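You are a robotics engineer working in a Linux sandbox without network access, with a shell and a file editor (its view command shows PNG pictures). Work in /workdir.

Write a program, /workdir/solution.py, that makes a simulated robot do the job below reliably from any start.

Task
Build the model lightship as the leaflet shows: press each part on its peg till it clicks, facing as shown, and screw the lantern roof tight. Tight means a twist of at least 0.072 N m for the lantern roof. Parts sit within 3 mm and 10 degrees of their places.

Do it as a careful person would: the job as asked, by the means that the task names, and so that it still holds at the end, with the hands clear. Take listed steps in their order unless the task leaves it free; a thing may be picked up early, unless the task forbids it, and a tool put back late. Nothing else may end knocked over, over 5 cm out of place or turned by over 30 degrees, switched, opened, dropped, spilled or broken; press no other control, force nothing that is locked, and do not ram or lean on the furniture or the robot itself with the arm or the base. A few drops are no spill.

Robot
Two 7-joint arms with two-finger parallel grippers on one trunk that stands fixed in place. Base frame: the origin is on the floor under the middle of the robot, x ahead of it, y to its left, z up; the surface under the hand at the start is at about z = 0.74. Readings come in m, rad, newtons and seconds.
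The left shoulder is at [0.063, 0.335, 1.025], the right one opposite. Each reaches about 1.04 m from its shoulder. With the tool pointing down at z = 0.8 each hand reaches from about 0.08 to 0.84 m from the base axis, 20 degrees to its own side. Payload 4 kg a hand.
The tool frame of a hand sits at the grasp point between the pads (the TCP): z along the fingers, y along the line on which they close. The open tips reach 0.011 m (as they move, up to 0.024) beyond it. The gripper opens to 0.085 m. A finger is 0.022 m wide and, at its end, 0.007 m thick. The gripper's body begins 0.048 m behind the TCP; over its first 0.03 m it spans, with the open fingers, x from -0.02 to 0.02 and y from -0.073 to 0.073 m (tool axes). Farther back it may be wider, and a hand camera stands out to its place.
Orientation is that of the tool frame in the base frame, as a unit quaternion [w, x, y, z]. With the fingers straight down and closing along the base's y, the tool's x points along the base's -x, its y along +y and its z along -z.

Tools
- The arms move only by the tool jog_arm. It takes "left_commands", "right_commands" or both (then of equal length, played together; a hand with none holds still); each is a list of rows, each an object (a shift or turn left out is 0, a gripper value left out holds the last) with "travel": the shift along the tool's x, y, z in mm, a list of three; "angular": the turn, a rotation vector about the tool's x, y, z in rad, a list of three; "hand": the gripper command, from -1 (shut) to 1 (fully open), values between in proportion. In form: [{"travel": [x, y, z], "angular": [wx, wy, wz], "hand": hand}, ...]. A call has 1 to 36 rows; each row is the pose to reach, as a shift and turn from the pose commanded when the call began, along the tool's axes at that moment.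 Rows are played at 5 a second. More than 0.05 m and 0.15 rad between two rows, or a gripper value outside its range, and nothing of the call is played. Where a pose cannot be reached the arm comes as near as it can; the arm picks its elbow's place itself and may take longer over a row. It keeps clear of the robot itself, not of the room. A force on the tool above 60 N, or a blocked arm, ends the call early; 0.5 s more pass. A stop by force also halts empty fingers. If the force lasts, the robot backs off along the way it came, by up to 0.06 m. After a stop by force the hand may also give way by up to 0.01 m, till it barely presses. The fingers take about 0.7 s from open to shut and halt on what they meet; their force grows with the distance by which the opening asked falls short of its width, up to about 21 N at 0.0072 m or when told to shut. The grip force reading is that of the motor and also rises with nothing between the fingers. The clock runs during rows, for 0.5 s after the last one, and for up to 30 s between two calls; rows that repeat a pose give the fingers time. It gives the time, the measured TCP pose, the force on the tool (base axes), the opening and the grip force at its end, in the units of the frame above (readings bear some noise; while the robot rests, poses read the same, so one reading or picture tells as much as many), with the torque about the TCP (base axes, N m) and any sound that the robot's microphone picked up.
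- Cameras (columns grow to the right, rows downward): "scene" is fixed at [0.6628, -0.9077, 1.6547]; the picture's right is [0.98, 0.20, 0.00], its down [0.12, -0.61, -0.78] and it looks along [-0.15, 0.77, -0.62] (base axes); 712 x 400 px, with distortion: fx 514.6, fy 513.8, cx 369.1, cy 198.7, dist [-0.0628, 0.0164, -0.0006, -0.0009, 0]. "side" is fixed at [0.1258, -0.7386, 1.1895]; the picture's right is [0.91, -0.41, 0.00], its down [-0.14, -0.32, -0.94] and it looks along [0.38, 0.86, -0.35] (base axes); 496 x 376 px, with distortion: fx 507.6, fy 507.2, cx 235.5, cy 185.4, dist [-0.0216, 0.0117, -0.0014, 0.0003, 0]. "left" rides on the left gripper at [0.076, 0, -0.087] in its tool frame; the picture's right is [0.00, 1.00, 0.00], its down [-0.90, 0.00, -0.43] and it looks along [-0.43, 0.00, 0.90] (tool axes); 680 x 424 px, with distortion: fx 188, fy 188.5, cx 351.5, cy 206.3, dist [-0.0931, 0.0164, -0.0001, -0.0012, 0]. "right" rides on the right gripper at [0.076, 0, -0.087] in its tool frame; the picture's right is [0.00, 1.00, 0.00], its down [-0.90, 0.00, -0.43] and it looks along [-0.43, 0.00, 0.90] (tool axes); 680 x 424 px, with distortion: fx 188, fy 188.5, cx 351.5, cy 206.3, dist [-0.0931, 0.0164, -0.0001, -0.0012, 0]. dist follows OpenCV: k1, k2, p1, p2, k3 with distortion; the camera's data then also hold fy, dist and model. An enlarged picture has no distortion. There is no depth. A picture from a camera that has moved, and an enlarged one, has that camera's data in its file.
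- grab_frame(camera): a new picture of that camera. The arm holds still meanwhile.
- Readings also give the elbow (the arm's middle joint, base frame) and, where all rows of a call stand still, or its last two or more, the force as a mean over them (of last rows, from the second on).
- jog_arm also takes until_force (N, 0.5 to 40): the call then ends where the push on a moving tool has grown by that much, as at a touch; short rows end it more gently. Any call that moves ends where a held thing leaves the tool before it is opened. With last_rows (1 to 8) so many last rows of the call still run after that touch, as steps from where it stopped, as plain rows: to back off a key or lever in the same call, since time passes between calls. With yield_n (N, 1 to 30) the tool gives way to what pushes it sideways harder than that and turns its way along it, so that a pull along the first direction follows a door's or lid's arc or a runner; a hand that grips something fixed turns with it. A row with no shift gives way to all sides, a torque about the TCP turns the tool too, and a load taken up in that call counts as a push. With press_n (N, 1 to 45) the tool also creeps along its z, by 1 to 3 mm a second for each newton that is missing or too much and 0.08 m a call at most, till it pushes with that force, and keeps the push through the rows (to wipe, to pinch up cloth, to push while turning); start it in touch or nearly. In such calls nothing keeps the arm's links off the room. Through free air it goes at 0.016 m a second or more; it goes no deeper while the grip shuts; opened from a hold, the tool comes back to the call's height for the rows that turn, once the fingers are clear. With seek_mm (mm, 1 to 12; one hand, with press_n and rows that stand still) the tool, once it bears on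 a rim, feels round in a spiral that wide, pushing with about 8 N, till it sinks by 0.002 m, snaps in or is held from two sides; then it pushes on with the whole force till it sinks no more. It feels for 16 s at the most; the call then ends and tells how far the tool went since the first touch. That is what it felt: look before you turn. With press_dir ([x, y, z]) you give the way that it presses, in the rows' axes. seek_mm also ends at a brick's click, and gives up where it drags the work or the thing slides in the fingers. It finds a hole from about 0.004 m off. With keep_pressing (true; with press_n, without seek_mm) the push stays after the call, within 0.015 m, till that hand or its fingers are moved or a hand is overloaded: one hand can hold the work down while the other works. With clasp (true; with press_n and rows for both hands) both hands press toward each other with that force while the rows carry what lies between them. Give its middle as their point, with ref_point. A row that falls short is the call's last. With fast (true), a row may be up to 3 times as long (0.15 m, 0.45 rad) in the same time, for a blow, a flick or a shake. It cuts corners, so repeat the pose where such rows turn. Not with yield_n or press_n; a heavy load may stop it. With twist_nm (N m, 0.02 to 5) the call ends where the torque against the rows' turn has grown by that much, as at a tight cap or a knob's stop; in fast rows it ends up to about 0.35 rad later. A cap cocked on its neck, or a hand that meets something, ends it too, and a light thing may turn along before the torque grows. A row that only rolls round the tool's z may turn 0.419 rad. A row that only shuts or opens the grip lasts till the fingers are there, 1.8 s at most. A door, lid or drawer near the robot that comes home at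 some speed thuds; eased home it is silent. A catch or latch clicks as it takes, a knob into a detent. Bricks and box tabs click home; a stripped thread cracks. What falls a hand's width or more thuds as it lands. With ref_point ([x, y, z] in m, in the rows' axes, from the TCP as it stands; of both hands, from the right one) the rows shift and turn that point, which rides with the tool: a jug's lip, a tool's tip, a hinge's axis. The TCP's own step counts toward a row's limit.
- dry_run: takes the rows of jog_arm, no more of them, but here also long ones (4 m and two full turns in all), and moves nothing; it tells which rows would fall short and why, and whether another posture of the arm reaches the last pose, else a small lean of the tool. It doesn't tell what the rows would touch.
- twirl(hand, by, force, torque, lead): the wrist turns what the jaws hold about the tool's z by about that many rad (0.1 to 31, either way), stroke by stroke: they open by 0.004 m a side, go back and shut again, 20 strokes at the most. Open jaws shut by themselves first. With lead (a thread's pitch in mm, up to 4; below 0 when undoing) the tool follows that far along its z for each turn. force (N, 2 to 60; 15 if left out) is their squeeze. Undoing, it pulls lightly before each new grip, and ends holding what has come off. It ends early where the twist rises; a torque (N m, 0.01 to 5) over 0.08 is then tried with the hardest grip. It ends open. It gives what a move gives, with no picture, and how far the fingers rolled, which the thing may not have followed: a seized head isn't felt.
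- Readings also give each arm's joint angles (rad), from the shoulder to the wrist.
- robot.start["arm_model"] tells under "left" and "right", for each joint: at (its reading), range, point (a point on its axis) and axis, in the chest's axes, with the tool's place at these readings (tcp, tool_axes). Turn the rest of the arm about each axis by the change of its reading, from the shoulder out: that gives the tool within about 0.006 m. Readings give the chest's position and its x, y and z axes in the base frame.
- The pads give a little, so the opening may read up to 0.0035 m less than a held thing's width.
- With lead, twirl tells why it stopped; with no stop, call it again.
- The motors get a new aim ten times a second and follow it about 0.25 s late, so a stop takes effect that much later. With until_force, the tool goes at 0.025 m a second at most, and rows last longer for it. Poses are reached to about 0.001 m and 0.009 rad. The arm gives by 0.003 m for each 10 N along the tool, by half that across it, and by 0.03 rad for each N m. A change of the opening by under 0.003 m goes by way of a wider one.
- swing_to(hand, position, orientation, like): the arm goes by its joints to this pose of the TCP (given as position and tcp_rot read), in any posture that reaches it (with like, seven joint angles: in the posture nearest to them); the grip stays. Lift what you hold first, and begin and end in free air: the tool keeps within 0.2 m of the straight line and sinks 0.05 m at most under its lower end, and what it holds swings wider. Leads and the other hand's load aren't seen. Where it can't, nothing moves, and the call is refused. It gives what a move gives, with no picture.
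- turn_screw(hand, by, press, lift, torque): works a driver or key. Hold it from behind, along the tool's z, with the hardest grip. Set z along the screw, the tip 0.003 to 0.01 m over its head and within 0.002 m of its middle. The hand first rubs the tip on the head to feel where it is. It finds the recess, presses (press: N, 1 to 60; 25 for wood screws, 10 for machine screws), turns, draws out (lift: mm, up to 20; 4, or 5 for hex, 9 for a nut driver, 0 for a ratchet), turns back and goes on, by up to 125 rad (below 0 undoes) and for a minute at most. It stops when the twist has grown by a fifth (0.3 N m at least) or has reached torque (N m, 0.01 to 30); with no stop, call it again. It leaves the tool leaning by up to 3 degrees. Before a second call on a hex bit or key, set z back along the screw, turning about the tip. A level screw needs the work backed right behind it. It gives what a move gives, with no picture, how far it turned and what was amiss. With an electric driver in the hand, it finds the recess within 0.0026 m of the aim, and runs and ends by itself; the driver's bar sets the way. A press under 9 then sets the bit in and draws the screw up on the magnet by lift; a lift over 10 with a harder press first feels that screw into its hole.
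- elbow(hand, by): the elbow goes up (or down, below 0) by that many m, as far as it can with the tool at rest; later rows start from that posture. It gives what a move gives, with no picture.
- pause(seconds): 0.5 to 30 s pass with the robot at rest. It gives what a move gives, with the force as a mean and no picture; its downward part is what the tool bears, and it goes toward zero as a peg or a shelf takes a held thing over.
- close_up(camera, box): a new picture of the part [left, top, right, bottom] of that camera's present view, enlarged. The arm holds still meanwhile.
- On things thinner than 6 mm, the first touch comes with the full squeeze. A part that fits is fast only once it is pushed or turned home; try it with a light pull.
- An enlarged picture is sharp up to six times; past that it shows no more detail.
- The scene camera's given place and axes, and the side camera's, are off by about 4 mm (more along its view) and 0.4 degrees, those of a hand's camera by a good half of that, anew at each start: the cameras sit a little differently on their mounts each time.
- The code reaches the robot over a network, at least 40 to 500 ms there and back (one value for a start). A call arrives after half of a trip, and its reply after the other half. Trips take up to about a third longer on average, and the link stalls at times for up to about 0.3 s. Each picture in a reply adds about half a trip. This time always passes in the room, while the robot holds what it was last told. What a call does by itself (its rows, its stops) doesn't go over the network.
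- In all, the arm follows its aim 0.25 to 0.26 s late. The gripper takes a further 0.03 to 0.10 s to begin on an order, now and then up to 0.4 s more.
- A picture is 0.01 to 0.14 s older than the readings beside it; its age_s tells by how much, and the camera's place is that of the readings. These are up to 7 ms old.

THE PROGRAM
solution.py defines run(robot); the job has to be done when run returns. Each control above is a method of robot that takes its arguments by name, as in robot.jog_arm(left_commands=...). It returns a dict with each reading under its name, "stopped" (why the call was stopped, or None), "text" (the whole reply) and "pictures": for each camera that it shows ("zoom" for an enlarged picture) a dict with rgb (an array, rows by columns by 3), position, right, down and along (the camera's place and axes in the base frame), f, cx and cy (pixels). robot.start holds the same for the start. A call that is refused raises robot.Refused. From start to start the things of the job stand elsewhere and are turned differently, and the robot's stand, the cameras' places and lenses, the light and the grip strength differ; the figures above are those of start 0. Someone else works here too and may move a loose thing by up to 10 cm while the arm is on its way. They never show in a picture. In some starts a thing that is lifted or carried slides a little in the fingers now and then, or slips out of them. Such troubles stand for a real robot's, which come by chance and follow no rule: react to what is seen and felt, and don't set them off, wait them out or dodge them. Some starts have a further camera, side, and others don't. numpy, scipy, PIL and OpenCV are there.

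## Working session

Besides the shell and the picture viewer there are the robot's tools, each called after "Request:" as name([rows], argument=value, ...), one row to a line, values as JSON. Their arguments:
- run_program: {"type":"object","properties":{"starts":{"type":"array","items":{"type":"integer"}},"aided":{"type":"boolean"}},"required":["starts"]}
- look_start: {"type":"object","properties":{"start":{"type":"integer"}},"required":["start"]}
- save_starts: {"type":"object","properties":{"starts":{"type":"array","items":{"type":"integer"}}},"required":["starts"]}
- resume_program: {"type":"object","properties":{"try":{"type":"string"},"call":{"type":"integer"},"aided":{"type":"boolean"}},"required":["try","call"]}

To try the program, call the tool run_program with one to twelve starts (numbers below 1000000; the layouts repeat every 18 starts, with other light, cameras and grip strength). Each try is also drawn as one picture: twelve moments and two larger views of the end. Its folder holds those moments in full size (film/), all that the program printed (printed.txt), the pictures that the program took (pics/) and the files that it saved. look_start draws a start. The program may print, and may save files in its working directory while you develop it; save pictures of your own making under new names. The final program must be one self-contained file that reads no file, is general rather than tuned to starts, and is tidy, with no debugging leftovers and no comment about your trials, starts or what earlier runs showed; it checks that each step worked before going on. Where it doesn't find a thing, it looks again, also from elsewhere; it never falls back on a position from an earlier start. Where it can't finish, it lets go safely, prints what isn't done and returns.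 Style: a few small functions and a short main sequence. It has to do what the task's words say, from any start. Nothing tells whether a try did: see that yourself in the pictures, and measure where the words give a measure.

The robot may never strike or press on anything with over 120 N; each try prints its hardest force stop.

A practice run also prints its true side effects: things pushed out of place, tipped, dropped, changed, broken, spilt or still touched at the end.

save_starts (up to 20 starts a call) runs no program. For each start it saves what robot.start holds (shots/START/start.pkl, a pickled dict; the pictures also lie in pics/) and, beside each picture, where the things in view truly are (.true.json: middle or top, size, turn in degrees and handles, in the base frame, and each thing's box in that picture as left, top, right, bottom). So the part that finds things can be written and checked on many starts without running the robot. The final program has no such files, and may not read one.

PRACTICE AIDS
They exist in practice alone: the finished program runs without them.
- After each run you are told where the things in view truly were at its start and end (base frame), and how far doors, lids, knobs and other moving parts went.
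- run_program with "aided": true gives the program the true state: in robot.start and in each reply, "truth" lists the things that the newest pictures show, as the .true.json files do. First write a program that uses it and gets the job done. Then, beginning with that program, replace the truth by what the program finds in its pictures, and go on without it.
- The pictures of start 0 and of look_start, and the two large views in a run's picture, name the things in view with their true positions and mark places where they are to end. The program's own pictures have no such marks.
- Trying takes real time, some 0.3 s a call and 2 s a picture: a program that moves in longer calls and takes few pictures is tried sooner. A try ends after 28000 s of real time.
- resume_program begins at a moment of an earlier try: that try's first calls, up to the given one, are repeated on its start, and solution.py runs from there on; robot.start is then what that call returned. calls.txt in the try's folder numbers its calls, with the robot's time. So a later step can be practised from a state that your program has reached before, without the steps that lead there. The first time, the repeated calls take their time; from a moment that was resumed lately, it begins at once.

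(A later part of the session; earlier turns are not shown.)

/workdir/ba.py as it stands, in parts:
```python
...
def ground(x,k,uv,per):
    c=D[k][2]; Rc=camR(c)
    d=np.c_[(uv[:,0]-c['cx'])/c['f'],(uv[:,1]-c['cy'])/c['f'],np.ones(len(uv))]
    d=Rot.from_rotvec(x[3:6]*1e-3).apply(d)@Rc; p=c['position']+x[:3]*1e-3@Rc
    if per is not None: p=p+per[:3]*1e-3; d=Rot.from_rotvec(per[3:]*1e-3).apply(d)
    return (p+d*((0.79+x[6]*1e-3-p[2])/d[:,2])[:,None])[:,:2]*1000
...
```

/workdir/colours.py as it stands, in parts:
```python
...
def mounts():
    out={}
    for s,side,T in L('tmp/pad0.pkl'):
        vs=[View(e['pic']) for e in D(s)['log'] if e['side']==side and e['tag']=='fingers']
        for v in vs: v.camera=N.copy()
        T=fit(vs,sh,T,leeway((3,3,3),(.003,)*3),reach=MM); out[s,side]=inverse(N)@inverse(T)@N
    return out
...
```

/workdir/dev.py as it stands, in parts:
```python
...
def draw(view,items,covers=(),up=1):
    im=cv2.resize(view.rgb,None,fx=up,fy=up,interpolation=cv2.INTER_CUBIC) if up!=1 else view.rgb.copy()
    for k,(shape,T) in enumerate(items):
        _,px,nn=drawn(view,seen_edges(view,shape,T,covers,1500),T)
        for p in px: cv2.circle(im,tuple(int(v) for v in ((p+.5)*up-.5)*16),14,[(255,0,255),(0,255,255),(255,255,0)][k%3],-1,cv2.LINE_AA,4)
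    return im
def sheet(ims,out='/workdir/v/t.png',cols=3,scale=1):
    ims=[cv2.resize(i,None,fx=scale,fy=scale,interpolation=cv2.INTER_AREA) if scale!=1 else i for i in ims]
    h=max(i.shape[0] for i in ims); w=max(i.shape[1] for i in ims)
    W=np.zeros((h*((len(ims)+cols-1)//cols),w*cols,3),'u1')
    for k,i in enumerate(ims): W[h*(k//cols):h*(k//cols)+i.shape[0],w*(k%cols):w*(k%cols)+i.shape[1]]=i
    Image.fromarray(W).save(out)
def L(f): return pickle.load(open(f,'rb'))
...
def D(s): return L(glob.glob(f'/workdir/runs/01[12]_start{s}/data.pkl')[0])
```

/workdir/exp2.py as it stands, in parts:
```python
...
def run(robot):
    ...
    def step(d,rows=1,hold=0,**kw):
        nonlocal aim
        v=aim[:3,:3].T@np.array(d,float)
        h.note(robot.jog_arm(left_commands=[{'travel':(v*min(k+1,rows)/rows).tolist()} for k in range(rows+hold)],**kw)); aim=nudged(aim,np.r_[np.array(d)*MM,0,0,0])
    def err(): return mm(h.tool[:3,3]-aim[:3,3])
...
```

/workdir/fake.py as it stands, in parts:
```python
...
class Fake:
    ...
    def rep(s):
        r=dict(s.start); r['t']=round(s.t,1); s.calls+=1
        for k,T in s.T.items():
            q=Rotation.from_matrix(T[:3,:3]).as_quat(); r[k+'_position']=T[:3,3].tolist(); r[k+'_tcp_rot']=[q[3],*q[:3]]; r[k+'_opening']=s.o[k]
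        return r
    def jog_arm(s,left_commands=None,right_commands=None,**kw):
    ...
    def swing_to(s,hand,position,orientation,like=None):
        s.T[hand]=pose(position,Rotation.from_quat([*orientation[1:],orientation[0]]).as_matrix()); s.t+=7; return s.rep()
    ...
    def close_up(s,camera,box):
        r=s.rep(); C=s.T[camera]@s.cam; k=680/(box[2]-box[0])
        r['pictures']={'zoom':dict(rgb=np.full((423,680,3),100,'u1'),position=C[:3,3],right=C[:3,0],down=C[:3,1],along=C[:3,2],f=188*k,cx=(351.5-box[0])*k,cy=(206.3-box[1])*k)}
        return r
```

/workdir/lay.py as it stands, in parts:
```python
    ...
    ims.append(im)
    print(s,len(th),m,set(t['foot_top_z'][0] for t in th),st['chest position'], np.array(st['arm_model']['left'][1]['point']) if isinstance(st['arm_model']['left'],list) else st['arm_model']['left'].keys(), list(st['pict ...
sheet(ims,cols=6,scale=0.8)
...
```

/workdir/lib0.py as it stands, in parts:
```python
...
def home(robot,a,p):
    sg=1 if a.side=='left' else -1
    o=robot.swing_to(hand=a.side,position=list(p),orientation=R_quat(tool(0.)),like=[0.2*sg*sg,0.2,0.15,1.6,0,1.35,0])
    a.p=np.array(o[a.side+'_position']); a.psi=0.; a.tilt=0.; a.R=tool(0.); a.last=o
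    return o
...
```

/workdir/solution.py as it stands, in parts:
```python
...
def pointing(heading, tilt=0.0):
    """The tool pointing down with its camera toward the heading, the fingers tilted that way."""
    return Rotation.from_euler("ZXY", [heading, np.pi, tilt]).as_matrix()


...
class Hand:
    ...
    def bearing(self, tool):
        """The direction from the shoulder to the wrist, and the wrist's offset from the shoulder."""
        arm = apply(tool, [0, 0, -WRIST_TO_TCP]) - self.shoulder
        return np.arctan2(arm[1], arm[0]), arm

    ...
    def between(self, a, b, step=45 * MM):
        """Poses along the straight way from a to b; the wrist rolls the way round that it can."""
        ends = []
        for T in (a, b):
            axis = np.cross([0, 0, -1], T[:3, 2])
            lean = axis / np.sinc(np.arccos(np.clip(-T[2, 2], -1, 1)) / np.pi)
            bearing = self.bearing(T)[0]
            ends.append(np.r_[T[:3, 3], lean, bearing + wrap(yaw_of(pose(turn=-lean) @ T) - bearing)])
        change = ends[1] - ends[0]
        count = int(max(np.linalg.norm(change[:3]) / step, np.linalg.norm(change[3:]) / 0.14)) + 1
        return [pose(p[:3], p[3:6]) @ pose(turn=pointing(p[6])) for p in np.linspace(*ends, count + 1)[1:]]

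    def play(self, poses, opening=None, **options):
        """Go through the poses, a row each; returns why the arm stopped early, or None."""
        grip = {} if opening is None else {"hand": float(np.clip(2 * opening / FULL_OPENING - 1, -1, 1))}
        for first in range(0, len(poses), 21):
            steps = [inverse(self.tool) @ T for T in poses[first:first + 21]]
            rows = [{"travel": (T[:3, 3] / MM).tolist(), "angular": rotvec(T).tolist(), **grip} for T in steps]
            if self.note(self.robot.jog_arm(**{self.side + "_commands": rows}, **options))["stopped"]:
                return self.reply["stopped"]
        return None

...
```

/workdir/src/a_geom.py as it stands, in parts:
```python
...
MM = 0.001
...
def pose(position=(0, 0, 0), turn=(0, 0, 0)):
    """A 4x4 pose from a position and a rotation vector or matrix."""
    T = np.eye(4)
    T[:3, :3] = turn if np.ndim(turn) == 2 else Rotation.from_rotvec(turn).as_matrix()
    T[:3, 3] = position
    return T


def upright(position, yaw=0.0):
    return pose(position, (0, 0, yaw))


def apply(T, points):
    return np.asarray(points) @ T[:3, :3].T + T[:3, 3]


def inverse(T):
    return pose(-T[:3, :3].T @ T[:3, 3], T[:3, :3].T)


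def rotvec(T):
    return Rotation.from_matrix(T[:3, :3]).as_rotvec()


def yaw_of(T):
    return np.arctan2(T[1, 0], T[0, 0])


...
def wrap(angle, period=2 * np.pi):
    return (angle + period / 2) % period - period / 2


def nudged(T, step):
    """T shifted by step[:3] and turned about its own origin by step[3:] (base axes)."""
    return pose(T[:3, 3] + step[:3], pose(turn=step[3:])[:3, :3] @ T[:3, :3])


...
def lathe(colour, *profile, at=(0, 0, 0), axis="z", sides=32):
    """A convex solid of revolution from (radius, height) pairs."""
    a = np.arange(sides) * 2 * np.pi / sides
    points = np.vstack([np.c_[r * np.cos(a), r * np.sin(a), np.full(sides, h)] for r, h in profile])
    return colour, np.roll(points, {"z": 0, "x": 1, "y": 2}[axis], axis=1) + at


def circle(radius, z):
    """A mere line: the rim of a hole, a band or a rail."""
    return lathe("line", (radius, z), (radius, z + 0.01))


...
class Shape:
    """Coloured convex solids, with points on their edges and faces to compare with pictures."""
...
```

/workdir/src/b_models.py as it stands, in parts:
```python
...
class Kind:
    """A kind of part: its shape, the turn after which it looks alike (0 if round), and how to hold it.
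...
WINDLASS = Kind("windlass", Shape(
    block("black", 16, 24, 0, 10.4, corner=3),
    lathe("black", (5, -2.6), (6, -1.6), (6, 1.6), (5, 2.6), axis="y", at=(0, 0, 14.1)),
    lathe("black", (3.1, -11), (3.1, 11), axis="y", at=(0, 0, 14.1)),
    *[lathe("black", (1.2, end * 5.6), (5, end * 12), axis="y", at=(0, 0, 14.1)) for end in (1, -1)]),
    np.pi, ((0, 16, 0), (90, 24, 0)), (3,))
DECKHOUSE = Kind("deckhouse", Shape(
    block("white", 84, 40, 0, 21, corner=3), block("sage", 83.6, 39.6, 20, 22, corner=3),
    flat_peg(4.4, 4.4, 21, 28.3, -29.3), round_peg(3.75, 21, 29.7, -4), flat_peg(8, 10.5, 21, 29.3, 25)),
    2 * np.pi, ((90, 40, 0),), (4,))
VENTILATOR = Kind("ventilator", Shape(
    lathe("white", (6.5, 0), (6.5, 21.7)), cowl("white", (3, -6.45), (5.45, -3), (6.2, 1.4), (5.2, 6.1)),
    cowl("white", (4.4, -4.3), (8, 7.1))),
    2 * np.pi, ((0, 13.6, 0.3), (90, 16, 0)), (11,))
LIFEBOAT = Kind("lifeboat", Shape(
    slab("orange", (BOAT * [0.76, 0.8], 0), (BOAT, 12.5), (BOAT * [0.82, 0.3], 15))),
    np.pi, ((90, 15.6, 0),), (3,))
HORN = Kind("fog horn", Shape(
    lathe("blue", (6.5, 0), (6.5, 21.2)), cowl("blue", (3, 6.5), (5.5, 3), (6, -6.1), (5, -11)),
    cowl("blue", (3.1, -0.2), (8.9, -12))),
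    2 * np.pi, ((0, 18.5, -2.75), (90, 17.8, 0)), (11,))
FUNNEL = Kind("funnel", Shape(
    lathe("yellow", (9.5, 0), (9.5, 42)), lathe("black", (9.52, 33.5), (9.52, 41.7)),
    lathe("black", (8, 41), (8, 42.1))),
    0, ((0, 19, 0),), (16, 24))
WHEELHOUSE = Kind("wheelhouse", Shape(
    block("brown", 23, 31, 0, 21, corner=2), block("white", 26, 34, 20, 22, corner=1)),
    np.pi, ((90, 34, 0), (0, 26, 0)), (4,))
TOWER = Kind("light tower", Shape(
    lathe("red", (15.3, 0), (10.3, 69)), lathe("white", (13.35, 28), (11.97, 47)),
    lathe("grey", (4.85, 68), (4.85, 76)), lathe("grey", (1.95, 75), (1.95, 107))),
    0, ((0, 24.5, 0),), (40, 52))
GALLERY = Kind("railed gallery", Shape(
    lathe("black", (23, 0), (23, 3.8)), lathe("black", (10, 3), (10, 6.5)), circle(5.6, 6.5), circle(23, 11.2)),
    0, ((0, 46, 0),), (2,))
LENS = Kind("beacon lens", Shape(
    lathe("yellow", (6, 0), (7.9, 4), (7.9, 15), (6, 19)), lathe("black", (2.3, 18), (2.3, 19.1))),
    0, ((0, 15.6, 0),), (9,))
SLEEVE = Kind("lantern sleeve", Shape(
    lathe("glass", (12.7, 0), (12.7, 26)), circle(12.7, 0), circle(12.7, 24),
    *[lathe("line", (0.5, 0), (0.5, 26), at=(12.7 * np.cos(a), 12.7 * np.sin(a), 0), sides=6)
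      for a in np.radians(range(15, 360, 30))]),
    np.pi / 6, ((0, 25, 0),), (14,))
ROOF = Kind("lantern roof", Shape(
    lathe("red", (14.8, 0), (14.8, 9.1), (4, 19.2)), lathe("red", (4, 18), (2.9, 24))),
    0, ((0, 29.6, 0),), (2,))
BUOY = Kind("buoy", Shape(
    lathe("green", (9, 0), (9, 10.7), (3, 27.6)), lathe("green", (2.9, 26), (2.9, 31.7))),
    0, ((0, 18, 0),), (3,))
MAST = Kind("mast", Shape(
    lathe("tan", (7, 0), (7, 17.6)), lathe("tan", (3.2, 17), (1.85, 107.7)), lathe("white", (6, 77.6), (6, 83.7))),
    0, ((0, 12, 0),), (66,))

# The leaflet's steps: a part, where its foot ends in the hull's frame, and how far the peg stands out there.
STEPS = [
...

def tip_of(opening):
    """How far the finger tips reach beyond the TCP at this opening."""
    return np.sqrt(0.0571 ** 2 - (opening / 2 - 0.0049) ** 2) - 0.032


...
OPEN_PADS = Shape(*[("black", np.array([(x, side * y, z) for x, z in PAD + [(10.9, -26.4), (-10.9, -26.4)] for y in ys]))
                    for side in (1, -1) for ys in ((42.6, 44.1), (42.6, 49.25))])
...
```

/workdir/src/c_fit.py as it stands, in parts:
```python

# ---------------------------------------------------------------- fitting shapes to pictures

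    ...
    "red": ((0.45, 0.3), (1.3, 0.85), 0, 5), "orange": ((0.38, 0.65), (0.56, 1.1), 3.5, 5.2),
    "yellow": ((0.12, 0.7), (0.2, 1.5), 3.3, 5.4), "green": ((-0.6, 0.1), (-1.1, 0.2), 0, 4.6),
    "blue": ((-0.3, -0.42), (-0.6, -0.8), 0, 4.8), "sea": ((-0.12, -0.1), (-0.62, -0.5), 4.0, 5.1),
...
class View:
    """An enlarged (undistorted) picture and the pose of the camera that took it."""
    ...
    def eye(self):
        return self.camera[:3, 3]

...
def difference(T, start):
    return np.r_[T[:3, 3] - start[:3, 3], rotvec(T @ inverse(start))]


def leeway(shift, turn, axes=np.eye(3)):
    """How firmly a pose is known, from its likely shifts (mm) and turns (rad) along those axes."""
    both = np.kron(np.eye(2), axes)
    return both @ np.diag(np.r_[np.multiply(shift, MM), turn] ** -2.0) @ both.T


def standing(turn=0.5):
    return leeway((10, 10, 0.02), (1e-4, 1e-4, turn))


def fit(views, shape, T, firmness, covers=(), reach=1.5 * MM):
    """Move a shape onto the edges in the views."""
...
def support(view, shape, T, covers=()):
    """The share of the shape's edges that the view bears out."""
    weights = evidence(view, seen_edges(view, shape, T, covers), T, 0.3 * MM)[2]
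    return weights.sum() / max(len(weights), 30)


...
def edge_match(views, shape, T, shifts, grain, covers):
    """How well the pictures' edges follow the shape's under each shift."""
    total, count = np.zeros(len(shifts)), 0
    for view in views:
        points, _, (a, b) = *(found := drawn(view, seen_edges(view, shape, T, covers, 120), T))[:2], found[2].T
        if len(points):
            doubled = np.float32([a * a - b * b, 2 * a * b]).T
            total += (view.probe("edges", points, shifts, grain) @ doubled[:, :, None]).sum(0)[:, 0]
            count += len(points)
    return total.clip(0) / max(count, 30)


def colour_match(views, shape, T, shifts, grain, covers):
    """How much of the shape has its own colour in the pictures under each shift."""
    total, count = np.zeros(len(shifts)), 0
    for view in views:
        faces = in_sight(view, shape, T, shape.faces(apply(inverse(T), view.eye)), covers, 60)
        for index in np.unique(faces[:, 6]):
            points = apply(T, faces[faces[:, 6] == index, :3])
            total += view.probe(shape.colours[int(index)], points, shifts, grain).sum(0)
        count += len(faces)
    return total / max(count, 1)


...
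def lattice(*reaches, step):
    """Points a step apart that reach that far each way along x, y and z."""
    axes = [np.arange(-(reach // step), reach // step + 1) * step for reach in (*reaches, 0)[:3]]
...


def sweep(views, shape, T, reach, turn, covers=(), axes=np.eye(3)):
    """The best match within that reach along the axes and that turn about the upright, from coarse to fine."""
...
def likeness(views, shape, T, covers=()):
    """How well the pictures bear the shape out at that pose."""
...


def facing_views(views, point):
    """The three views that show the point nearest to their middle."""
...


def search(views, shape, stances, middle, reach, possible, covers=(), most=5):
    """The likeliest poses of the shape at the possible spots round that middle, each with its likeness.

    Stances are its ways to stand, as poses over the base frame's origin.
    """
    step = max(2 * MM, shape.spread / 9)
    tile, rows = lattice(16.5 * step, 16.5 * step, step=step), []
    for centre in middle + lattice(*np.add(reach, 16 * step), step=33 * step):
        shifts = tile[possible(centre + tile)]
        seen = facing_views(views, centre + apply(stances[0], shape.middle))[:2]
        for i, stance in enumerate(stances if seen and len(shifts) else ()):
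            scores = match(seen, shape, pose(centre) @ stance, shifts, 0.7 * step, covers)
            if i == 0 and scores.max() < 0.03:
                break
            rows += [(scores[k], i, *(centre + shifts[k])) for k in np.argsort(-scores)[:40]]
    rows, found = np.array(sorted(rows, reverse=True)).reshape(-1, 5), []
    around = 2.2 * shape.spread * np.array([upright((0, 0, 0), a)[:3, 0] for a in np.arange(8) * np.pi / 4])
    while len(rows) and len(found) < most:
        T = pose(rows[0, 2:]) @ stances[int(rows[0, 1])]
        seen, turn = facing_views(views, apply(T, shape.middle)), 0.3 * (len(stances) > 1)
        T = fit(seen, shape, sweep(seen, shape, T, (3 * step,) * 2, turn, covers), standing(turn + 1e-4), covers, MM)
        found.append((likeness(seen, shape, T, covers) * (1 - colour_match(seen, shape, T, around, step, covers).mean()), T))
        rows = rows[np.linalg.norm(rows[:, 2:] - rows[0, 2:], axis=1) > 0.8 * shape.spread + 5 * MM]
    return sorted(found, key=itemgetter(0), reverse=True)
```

```bash
cd /workdir && cp -r src src_old1 && python - <<'E'
import re
def sub(f,a,b):
    s=open(f).read(); assert s.count(a)==1,(f,a,s.count(a)); open(f,'w').write(s.replace(a,b))
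f='src/b_models.py'
s=open(f).read()
a=s.index('SLEEVE = Kind('); b=s.index('ROOF = Kind(')
s=s[:a]+'''SLEEVE = Kind("lantern sleeve", Shape(
    lathe("glass", (12.7, 0), (12.7, 26)), circle(12.7, 0), circle(12.7, 24)),
    0, ((0, 25, 0),), (14,))
'''+s[b:]
a=s.index("# The leaflet's steps"); b=s.index('def tip_of')
s=s[:a]+'''# The leaflet's steps: a part and where its foot ends in the hull's frame. All parts face the bow.
STEPS = [
    (WINDLASS, (146.8, 0, 50)), (DECKHOUSE, (-56, 0, 50)),
    (VENTILATOR, (71.8, 20.2, 50)), (VENTILATOR, (71.8, -20.2, 50)),
    (LIFEBOAT, (-128.6, 19.9, 50)), (LIFEBOAT, (-128.6, -19.9, 50)),
    (HORN, (-85.3, 0, 72)), (FUNNEL, (-60, 0, 72)), (WHEELHOUSE, (-31, 0, 72)), (TOWER, (24.5, 0, 50)),
    (GALLERY, (24.5, 0, 119.3)), (LENS, (24.5, 0, 126)), (SLEEVE, (24.5, 0, 123)), (ROOF, (24.5, 0, 148)),
    (BUOY, (170.7, -44.6, 13.8)), (MAST, (-168.7, 0, 50)), (MAST, (111.2, 0, 50))]
SLIDING = (GALLERY, LENS, SLEEVE, ROOF)
PLAINEST_FIRST = (DECKHOUSE, MAST, GALLERY, WHEELHOUSE, LIFEBOAT, ROOF, TOWER, LENS, FUNNEL, BUOY, HORN, VENTILATOR,
                  WINDLASS, SLEEVE)


'''+s[b:]
open(f,'w').write(s)
f='src/c_fit.py'
sub(f,'"green": ((-0.6, 0.1), (-1.1, 0.2), 0, 4.6)','"green": ((-0.62, 0.22), (-1.1, 0.17), 0, 4.6)')
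sub(f,'''    total, count = np.zeros(len(shifts)), 0
    for view in views:
        faces''','''    total, count = np.full(len(shifts), 0.8), 2
    for view in views:
        faces''')
sub(f,'return total / max(count, 1)','return total / count')
s=open(f).read()
a=s.index('    rows, found = np.array(sorted(rows')
s=s[:a]+'''    rows, found = np.array(sorted(rows, reverse=True)).reshape(-1, 5), []
    while len(rows) and len(found) < most:
        here, guesses = np.linalg.norm(rows[:, 2:] - rows[0, 2:], axis=1) < 0.8 * shape.spread + 5 * MM, []
        for T in (pose(spot) @ stances[int(i)] for _, i, *spot in rows[here]):
            if len(guesses) < 3 and all(np.linalg.norm(difference(T, guess)[3:]) > 0.6 for guess in guesses):
                guesses.append(T)
        turn = 0.3 * (len(stances) > 1)
        found.append(max((polish(views, shape, T, 3 * step, turn, covers) for T in guesses), key=itemgetter(0)))
        rows = rows[~here]
    return sorted(found, key=itemgetter(0), reverse=True)
'''
s=s.replace('''def search(views''','''def polish(views, shape, T, reach, turn, covers):
    """The best pose near a rough one, after how well the shape shows there and stands out from its ground."""
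    views = facing_views(views, apply(T, shape.middle))
    T = fit(views, shape, sweep(views, shape, T, (reach, reach), turn, covers), standing(turn + 1e-4), covers, MM)
    around = 2.2 * shape.spread * np.array([upright((0, 0, 0), a)[:3, 0] for a in np.arange(8) * np.pi / 4])
    return likeness(views, shape, T, covers) * (1 - colour_match(views, shape, T, around, 2 * MM, covers).mean()), T


def search(views''')
open(f,'w').write(s)
E
cat > src/d_hand.py <<'E'


# ---------------------------------------------------------------- moving a hand

UPPER_ARM, FOREARM, WRIST_TO_TCP, FULL_OPENING = 0.421, 0.314, 0.309, 0.085
CAMERA = pose([0.0758, 0, -0.0868], [-0.3488, -0.3488, 1.5427])


class Mishap(Exception):
    """Something did not go as planned, and calls for a fresh look and another go."""


def pointing(heading, tilt=0.0):
    """The tool pointing down with its camera toward the heading, the fingers tilted that way."""
    return Rotation.from_euler("ZXY", [heading, np.pi, tilt]).as_matrix()


def raised(T, by):
    return pose(T[:3, 3] + [0, 0, by], T[:3, :3])


class Hand:
    """One arm with its gripper, its camera and the part that it holds."""

    def __init__(self, robot, side):
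        self.robot, self.side, self.sign = robot, side, 1 if side == "left" else -1
        self.shoulder = np.array(robot.start["chest position"]) + robot.start["arm_model"][side]["point"][1]
        self.home = pose([0.36, 0.36 * self.sign - 0.02, 1.08], pointing(0))
        self.lens, self.mount, self.bias = robot.start["pictures"][side], np.eye(4), np.zeros(6)
        self.part, self.held, self.grasp, self.heard = None, None, None, ""
        self.note(robot.start)

    def note(self, reply):
        w, x, y, z = reply[self.side + "_tcp_rot"]
        self.reading = pose(reply[self.side + "_position"], Rotation.from_quat([x, y, z, w]).as_matrix())
        self.opening, self.reply = reply[self.side + "_opening"], reply
        self.heard += str(reply.get("heard") or "")
        if self.part:
            self.part.pose = self.tool @ self.held
            if self.opening < 2 * MM:
                raise Mishap(f"the {self.part.kind.name} slipped out of the fingers")
        return reply["stopped"]

    @property
    def tool(self):
        return nudged(self.reading, self.bias)

    def fingers(self):
        return fingers(round(self.opening / MM)), self.tool

    def bearing(self, tool):
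        """The direction from the shoulder to the wrist, and the wrist's offset from the shoulder."""
        arm = apply(tool, [0, 0, -WRIST_TO_TCP]) - self.shoulder
        return np.arctan2(arm[1], arm[0]), arm

    def forearm(self, tool):
        """The forearm's axes in this pose, with the elbow up."""
        bearing, arm = self.bearing(tool)
        span = np.linalg.norm(arm)
        bend = np.arccos(np.clip((FOREARM ** 2 + span ** 2 - UPPER_ARM ** 2) / (2 * FOREARM * span), -1, 1))
        return Rotation.from_euler("ZY", [bearing, bend - np.arcsin(arm[2] / span)]).as_matrix()

    def strain(self, tool):
        """How near the arm is to a limit in this pose: 1 and more is out of reach."""
        x, y, z = (self.forearm(tool).T @ tool[:3, :3]).T
        span, flex = np.linalg.norm(self.bearing(tool)[1]), np.arccos(z[0])
        twist, roll = np.arctan2(z[1], -z[2]), np.arctan2(y[0], x[0])
        return max(abs(span - 0.495) / 0.232, abs(flex - 1.05) / 0.92, abs(twist) / 1.3, abs(roll) / 2.75)

    def raise_elbow(self):
        """Bring the elbow back up if it has swung aside."""
        top = apply(self.tool, [0, 0, -WRIST_TO_TCP]) - FOREARM * self.forearm(self.tool)[:, 0]
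        if np.linalg.norm(top - self.reply[self.side + "_elbow"]) > 0.11:
            self.note(self.robot.elbow(hand=self.side, by=0.2))

    def unfold(self):
        """Swing home by the joints, into the posture with the elbow up."""
        like = [0.15 + 0.05 * self.sign, 0.2, 0.1 + 0.1 * self.sign, 1.6, 0, 1.35, 0]
        self.note(self.robot.swing_to(hand=self.side, position=self.home[:3, 3].tolist(),
                                      orientation=[0, 1, 0, 0], like=like))

    def between(self, a, b, step=45 * MM):
        """Poses along the straight way from a to b; the wrist rolls the way round that it can."""
        ends = []
        for T in (a, b):
            axis = np.cross([0, 0, -1], T[:3, 2])
            lean = axis / np.sinc(np.arccos(np.clip(-T[2, 2], -1, 1)) / np.pi)
            bearing = self.bearing(T)[0]
            ends.append(np.r_[T[:3, 3], lean, bearing + wrap(yaw_of(pose(turn=-lean) @ T) - bearing)])
        change = ends[1] - ends[0]
        count = int(max(np.linalg.norm(change[:3]) / step, np.linalg.norm(change[3:]) / 0.14)) + 1
        return [pose(p[:3], p[3:6]) @ pose(turn=pointing(p[6])) for p in np.linspace(*ends, count + 1)[1:]]

    def play(self, poses, opening=None, **options):
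        """Go through the poses, a row each; returns why the arm stopped early, or None."""
        grip = {} if opening is None else {"hand": float(np.clip(2 * opening / FULL_OPENING - 1, -1, 1))}
        for first in range(0, len(poses), 21):
            steps = [inverse(self.tool) @ T for T in poses[first:first + 21]]
            rows = [{"travel": (T[:3, 3] / MM).tolist(), "angular": rotvec(T).tolist(), **grip} for T in steps]
            if self.note(self.robot.jog_arm(**{self.side + "_commands": rows}, **options)):
                return self.reply["stopped"]
        return None

    def move(self, *targets, opening=None, step=45 * MM, **options):
        poses = []
        for a, b in zip((self.tool, *targets), targets):
            poses += self.between(a, b, step) + [b]
        return self.play(poses, opening, **options)

    def settle(self, target, point=(0, 0, 0), within=0.3 * MM):
        """Edge toward the target until that point of the tool stands over its place."""
        for _ in range(6):
            error = apply(target, point) - apply(self.tool, point)
            if np.linalg.norm(error[:2]) < within:
                break
            self.play([pose(0.45 * error) @ self.tool])

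    def grip(self, opening):
        self.play([self.tool], opening)

    def shoot(self, box):
        return View(self.robot.close_up(camera=self.side, box=box)["pictures"]["zoom"], self.mount)

    def look(self, points):
        """An enlarged picture that takes in the points, with the arm at rest."""
        self.note(self.robot.pause(seconds=0.5))
        lens = self.lens
        q = apply(inverse(self.tool @ CAMERA @ self.mount), points)
        q = (q[:, :2] / q[:, 2:].clip(0.02)).clip(-1.6, 1.6)
        r2 = (q ** 2).sum(1, keepdims=True)
        pixels = q * (1 + lens["dist"][0] * r2 + lens["dist"][1] * r2 ** 2) * lens["f"] + [lens["cx"], lens["cy"]]
        size = np.array(lens["rgb"].shape[1::-1])
        half = size * np.clip((np.ptp(pixels, axis=0) / size).max(), 1 / 6, 0.9) / 2
        middle = ((pixels.min(0) + pixels.max(0)) / 2).clip(half, size - 1 - half)
        view = self.shoot(np.r_[middle - half, middle + half].round().astype(int).tolist())
        self.bias = difference(view.given @ inverse(CAMERA), self.reading)
        self.note(self.reply | {"heard": None})
        return view

    def calibrate(self, views):
        """Learn how the camera sits on its mount from views of the open fingers."""
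        for view in views:
            view.camera = CAMERA
        shifts = lattice(9 * MM, 9 * MM, 9 * MM, step=MM)
        T = pose(shifts[edge_match(views, OPEN_PADS, np.eye(4), shifts, 0.7 * MM, ()).argmax()])
        T = fit(views, OPEN_PADS, T, leeway((3, 3, 3), (0.003,) * 3), reach=MM)
        self.mount = inverse(T @ CAMERA) @ CAMERA
E
cat > tmp/t.py <<'E'
exec(open('dev.py').read())
M=L('tmp/mounts.pkl'); out=[]
class H: pass
t0=time.time()
for s in range(18):
    for side in('left','right'):
        h=H(); Hand.calibrate(h,[View(e['pic']) for e in D(s)['log'] if e['side']==side and e['tag']=='fingers'])
        out.append(difference(h.mount,M[s,side]))
print(np.abs(out).max(0)*1e3,np.std(out,0)*1e3,time.time()-t0)
E
python tmp/t.py
```

```text
[1.059 0.604 1.505 0.501 2.811 0.518] [0.176 0.103 0.246 0.088 0.481 0.114] 7.992961406707764
```

```bash
cd /workdir && cat > tmp/t.py <<'E'
exec(open('dev.py').read())
M=L('tmp/mounts.pkl'); out=[]
class H: pass
ims=[]
for s in range(18):
    for side in('left','right'):
        h=H(); vs=[View(e['pic']) for e in D(s)['log'] if e['side']==side and e['tag']=='fingers']; Hand.calibrate(h,vs)
        sc=[]
        for m in (h.mount,M[s,side]):
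            T=CAMERA@inverse(m)@inverse(CAMERA); sc.append(np.mean([support(v,OPEN_PADS,T) for v in vs]))
        d=np.abs(difference(h.mount,M[s,side])).max()
        if d>3e-4:
            print(s,side,difference(h.mount,M[s,side])*1e3,sc)
            for m in (h.mount,M[s,side]):
                im=draw(vs[0],[(OPEN_PADS,CAMERA@inverse(m)@inverse(CAMERA))],up=2); g=(255*(im/255.)**0.55).astype('u1'); ims+=[g[50:700,:380],g[50:700,-380:]]
        out.append(sc[0])
print(np.sort(out)); sheet(ims,cols=4)
E
python tmp/t.py
```

```text
0 left [ 0.01   0.031 -0.016  0.398 -0.073  0.022] [np.float64(0.7164454655326546), np.float64(0.716132628670334)]
1 left [ 0.008  0.026 -0.014  0.329 -0.04   0.075] [np.float64(0.7460351599511926), np.float64(0.7467261345775116)]
8 left [ 0.009  0.027 -0.012  0.316 -0.052  0.064] [np.float64(0.758120064055917), np.float64(0.7573168645698681)]
10 left [ 0.003  0.026 -0.012  0.325 -0.03  -0.014] [np.float64(0.7033396291048839), np.float64(0.7030897489217713)]
11 right [ 0.01   0.026 -0.012  0.335 -0.098 -0.017] [np.float64(0.7061242614954144), np.float64(0.7063876851741532)]
12 left [ 0.01   0.042 -0.016  0.501 -0.055  0.068] [np.float64(0.6876654761681629), np.float64(0.688595055132269)]
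14 right [-1.059 -0.604 -1.505  0.144  2.811 -0.518] [np.float64(0.7208466886758447), np.float64(0.4320772654415337)]
15 left [ 0.027  0.028 -0.01   0.375 -0.189  0.13 ] [np.float64(0.6572085755717005), np.float64(0.6574014026798665)]
[0.625 0.657 0.688 0.693 0.701 0.702 0.703 0.704 0.706 0.706 0.709 0.712 0.713 0.714 0.716 0.721 0.722 0.723 0.723 0.724 0.726 0.73  0.735 0.737 0.739 0.746 0.747 0.753 0.755 0.758 0.764 0.769 0.775
 0.776 0.786 0.801]
```

View /workdir/v/t.png

```text
read_image /workdir/v/t.png failed: ret.returncode=1, ret.stderr=b'convert: the picture is 1520x5200 pixels; each side may be at most 4096\n'
```

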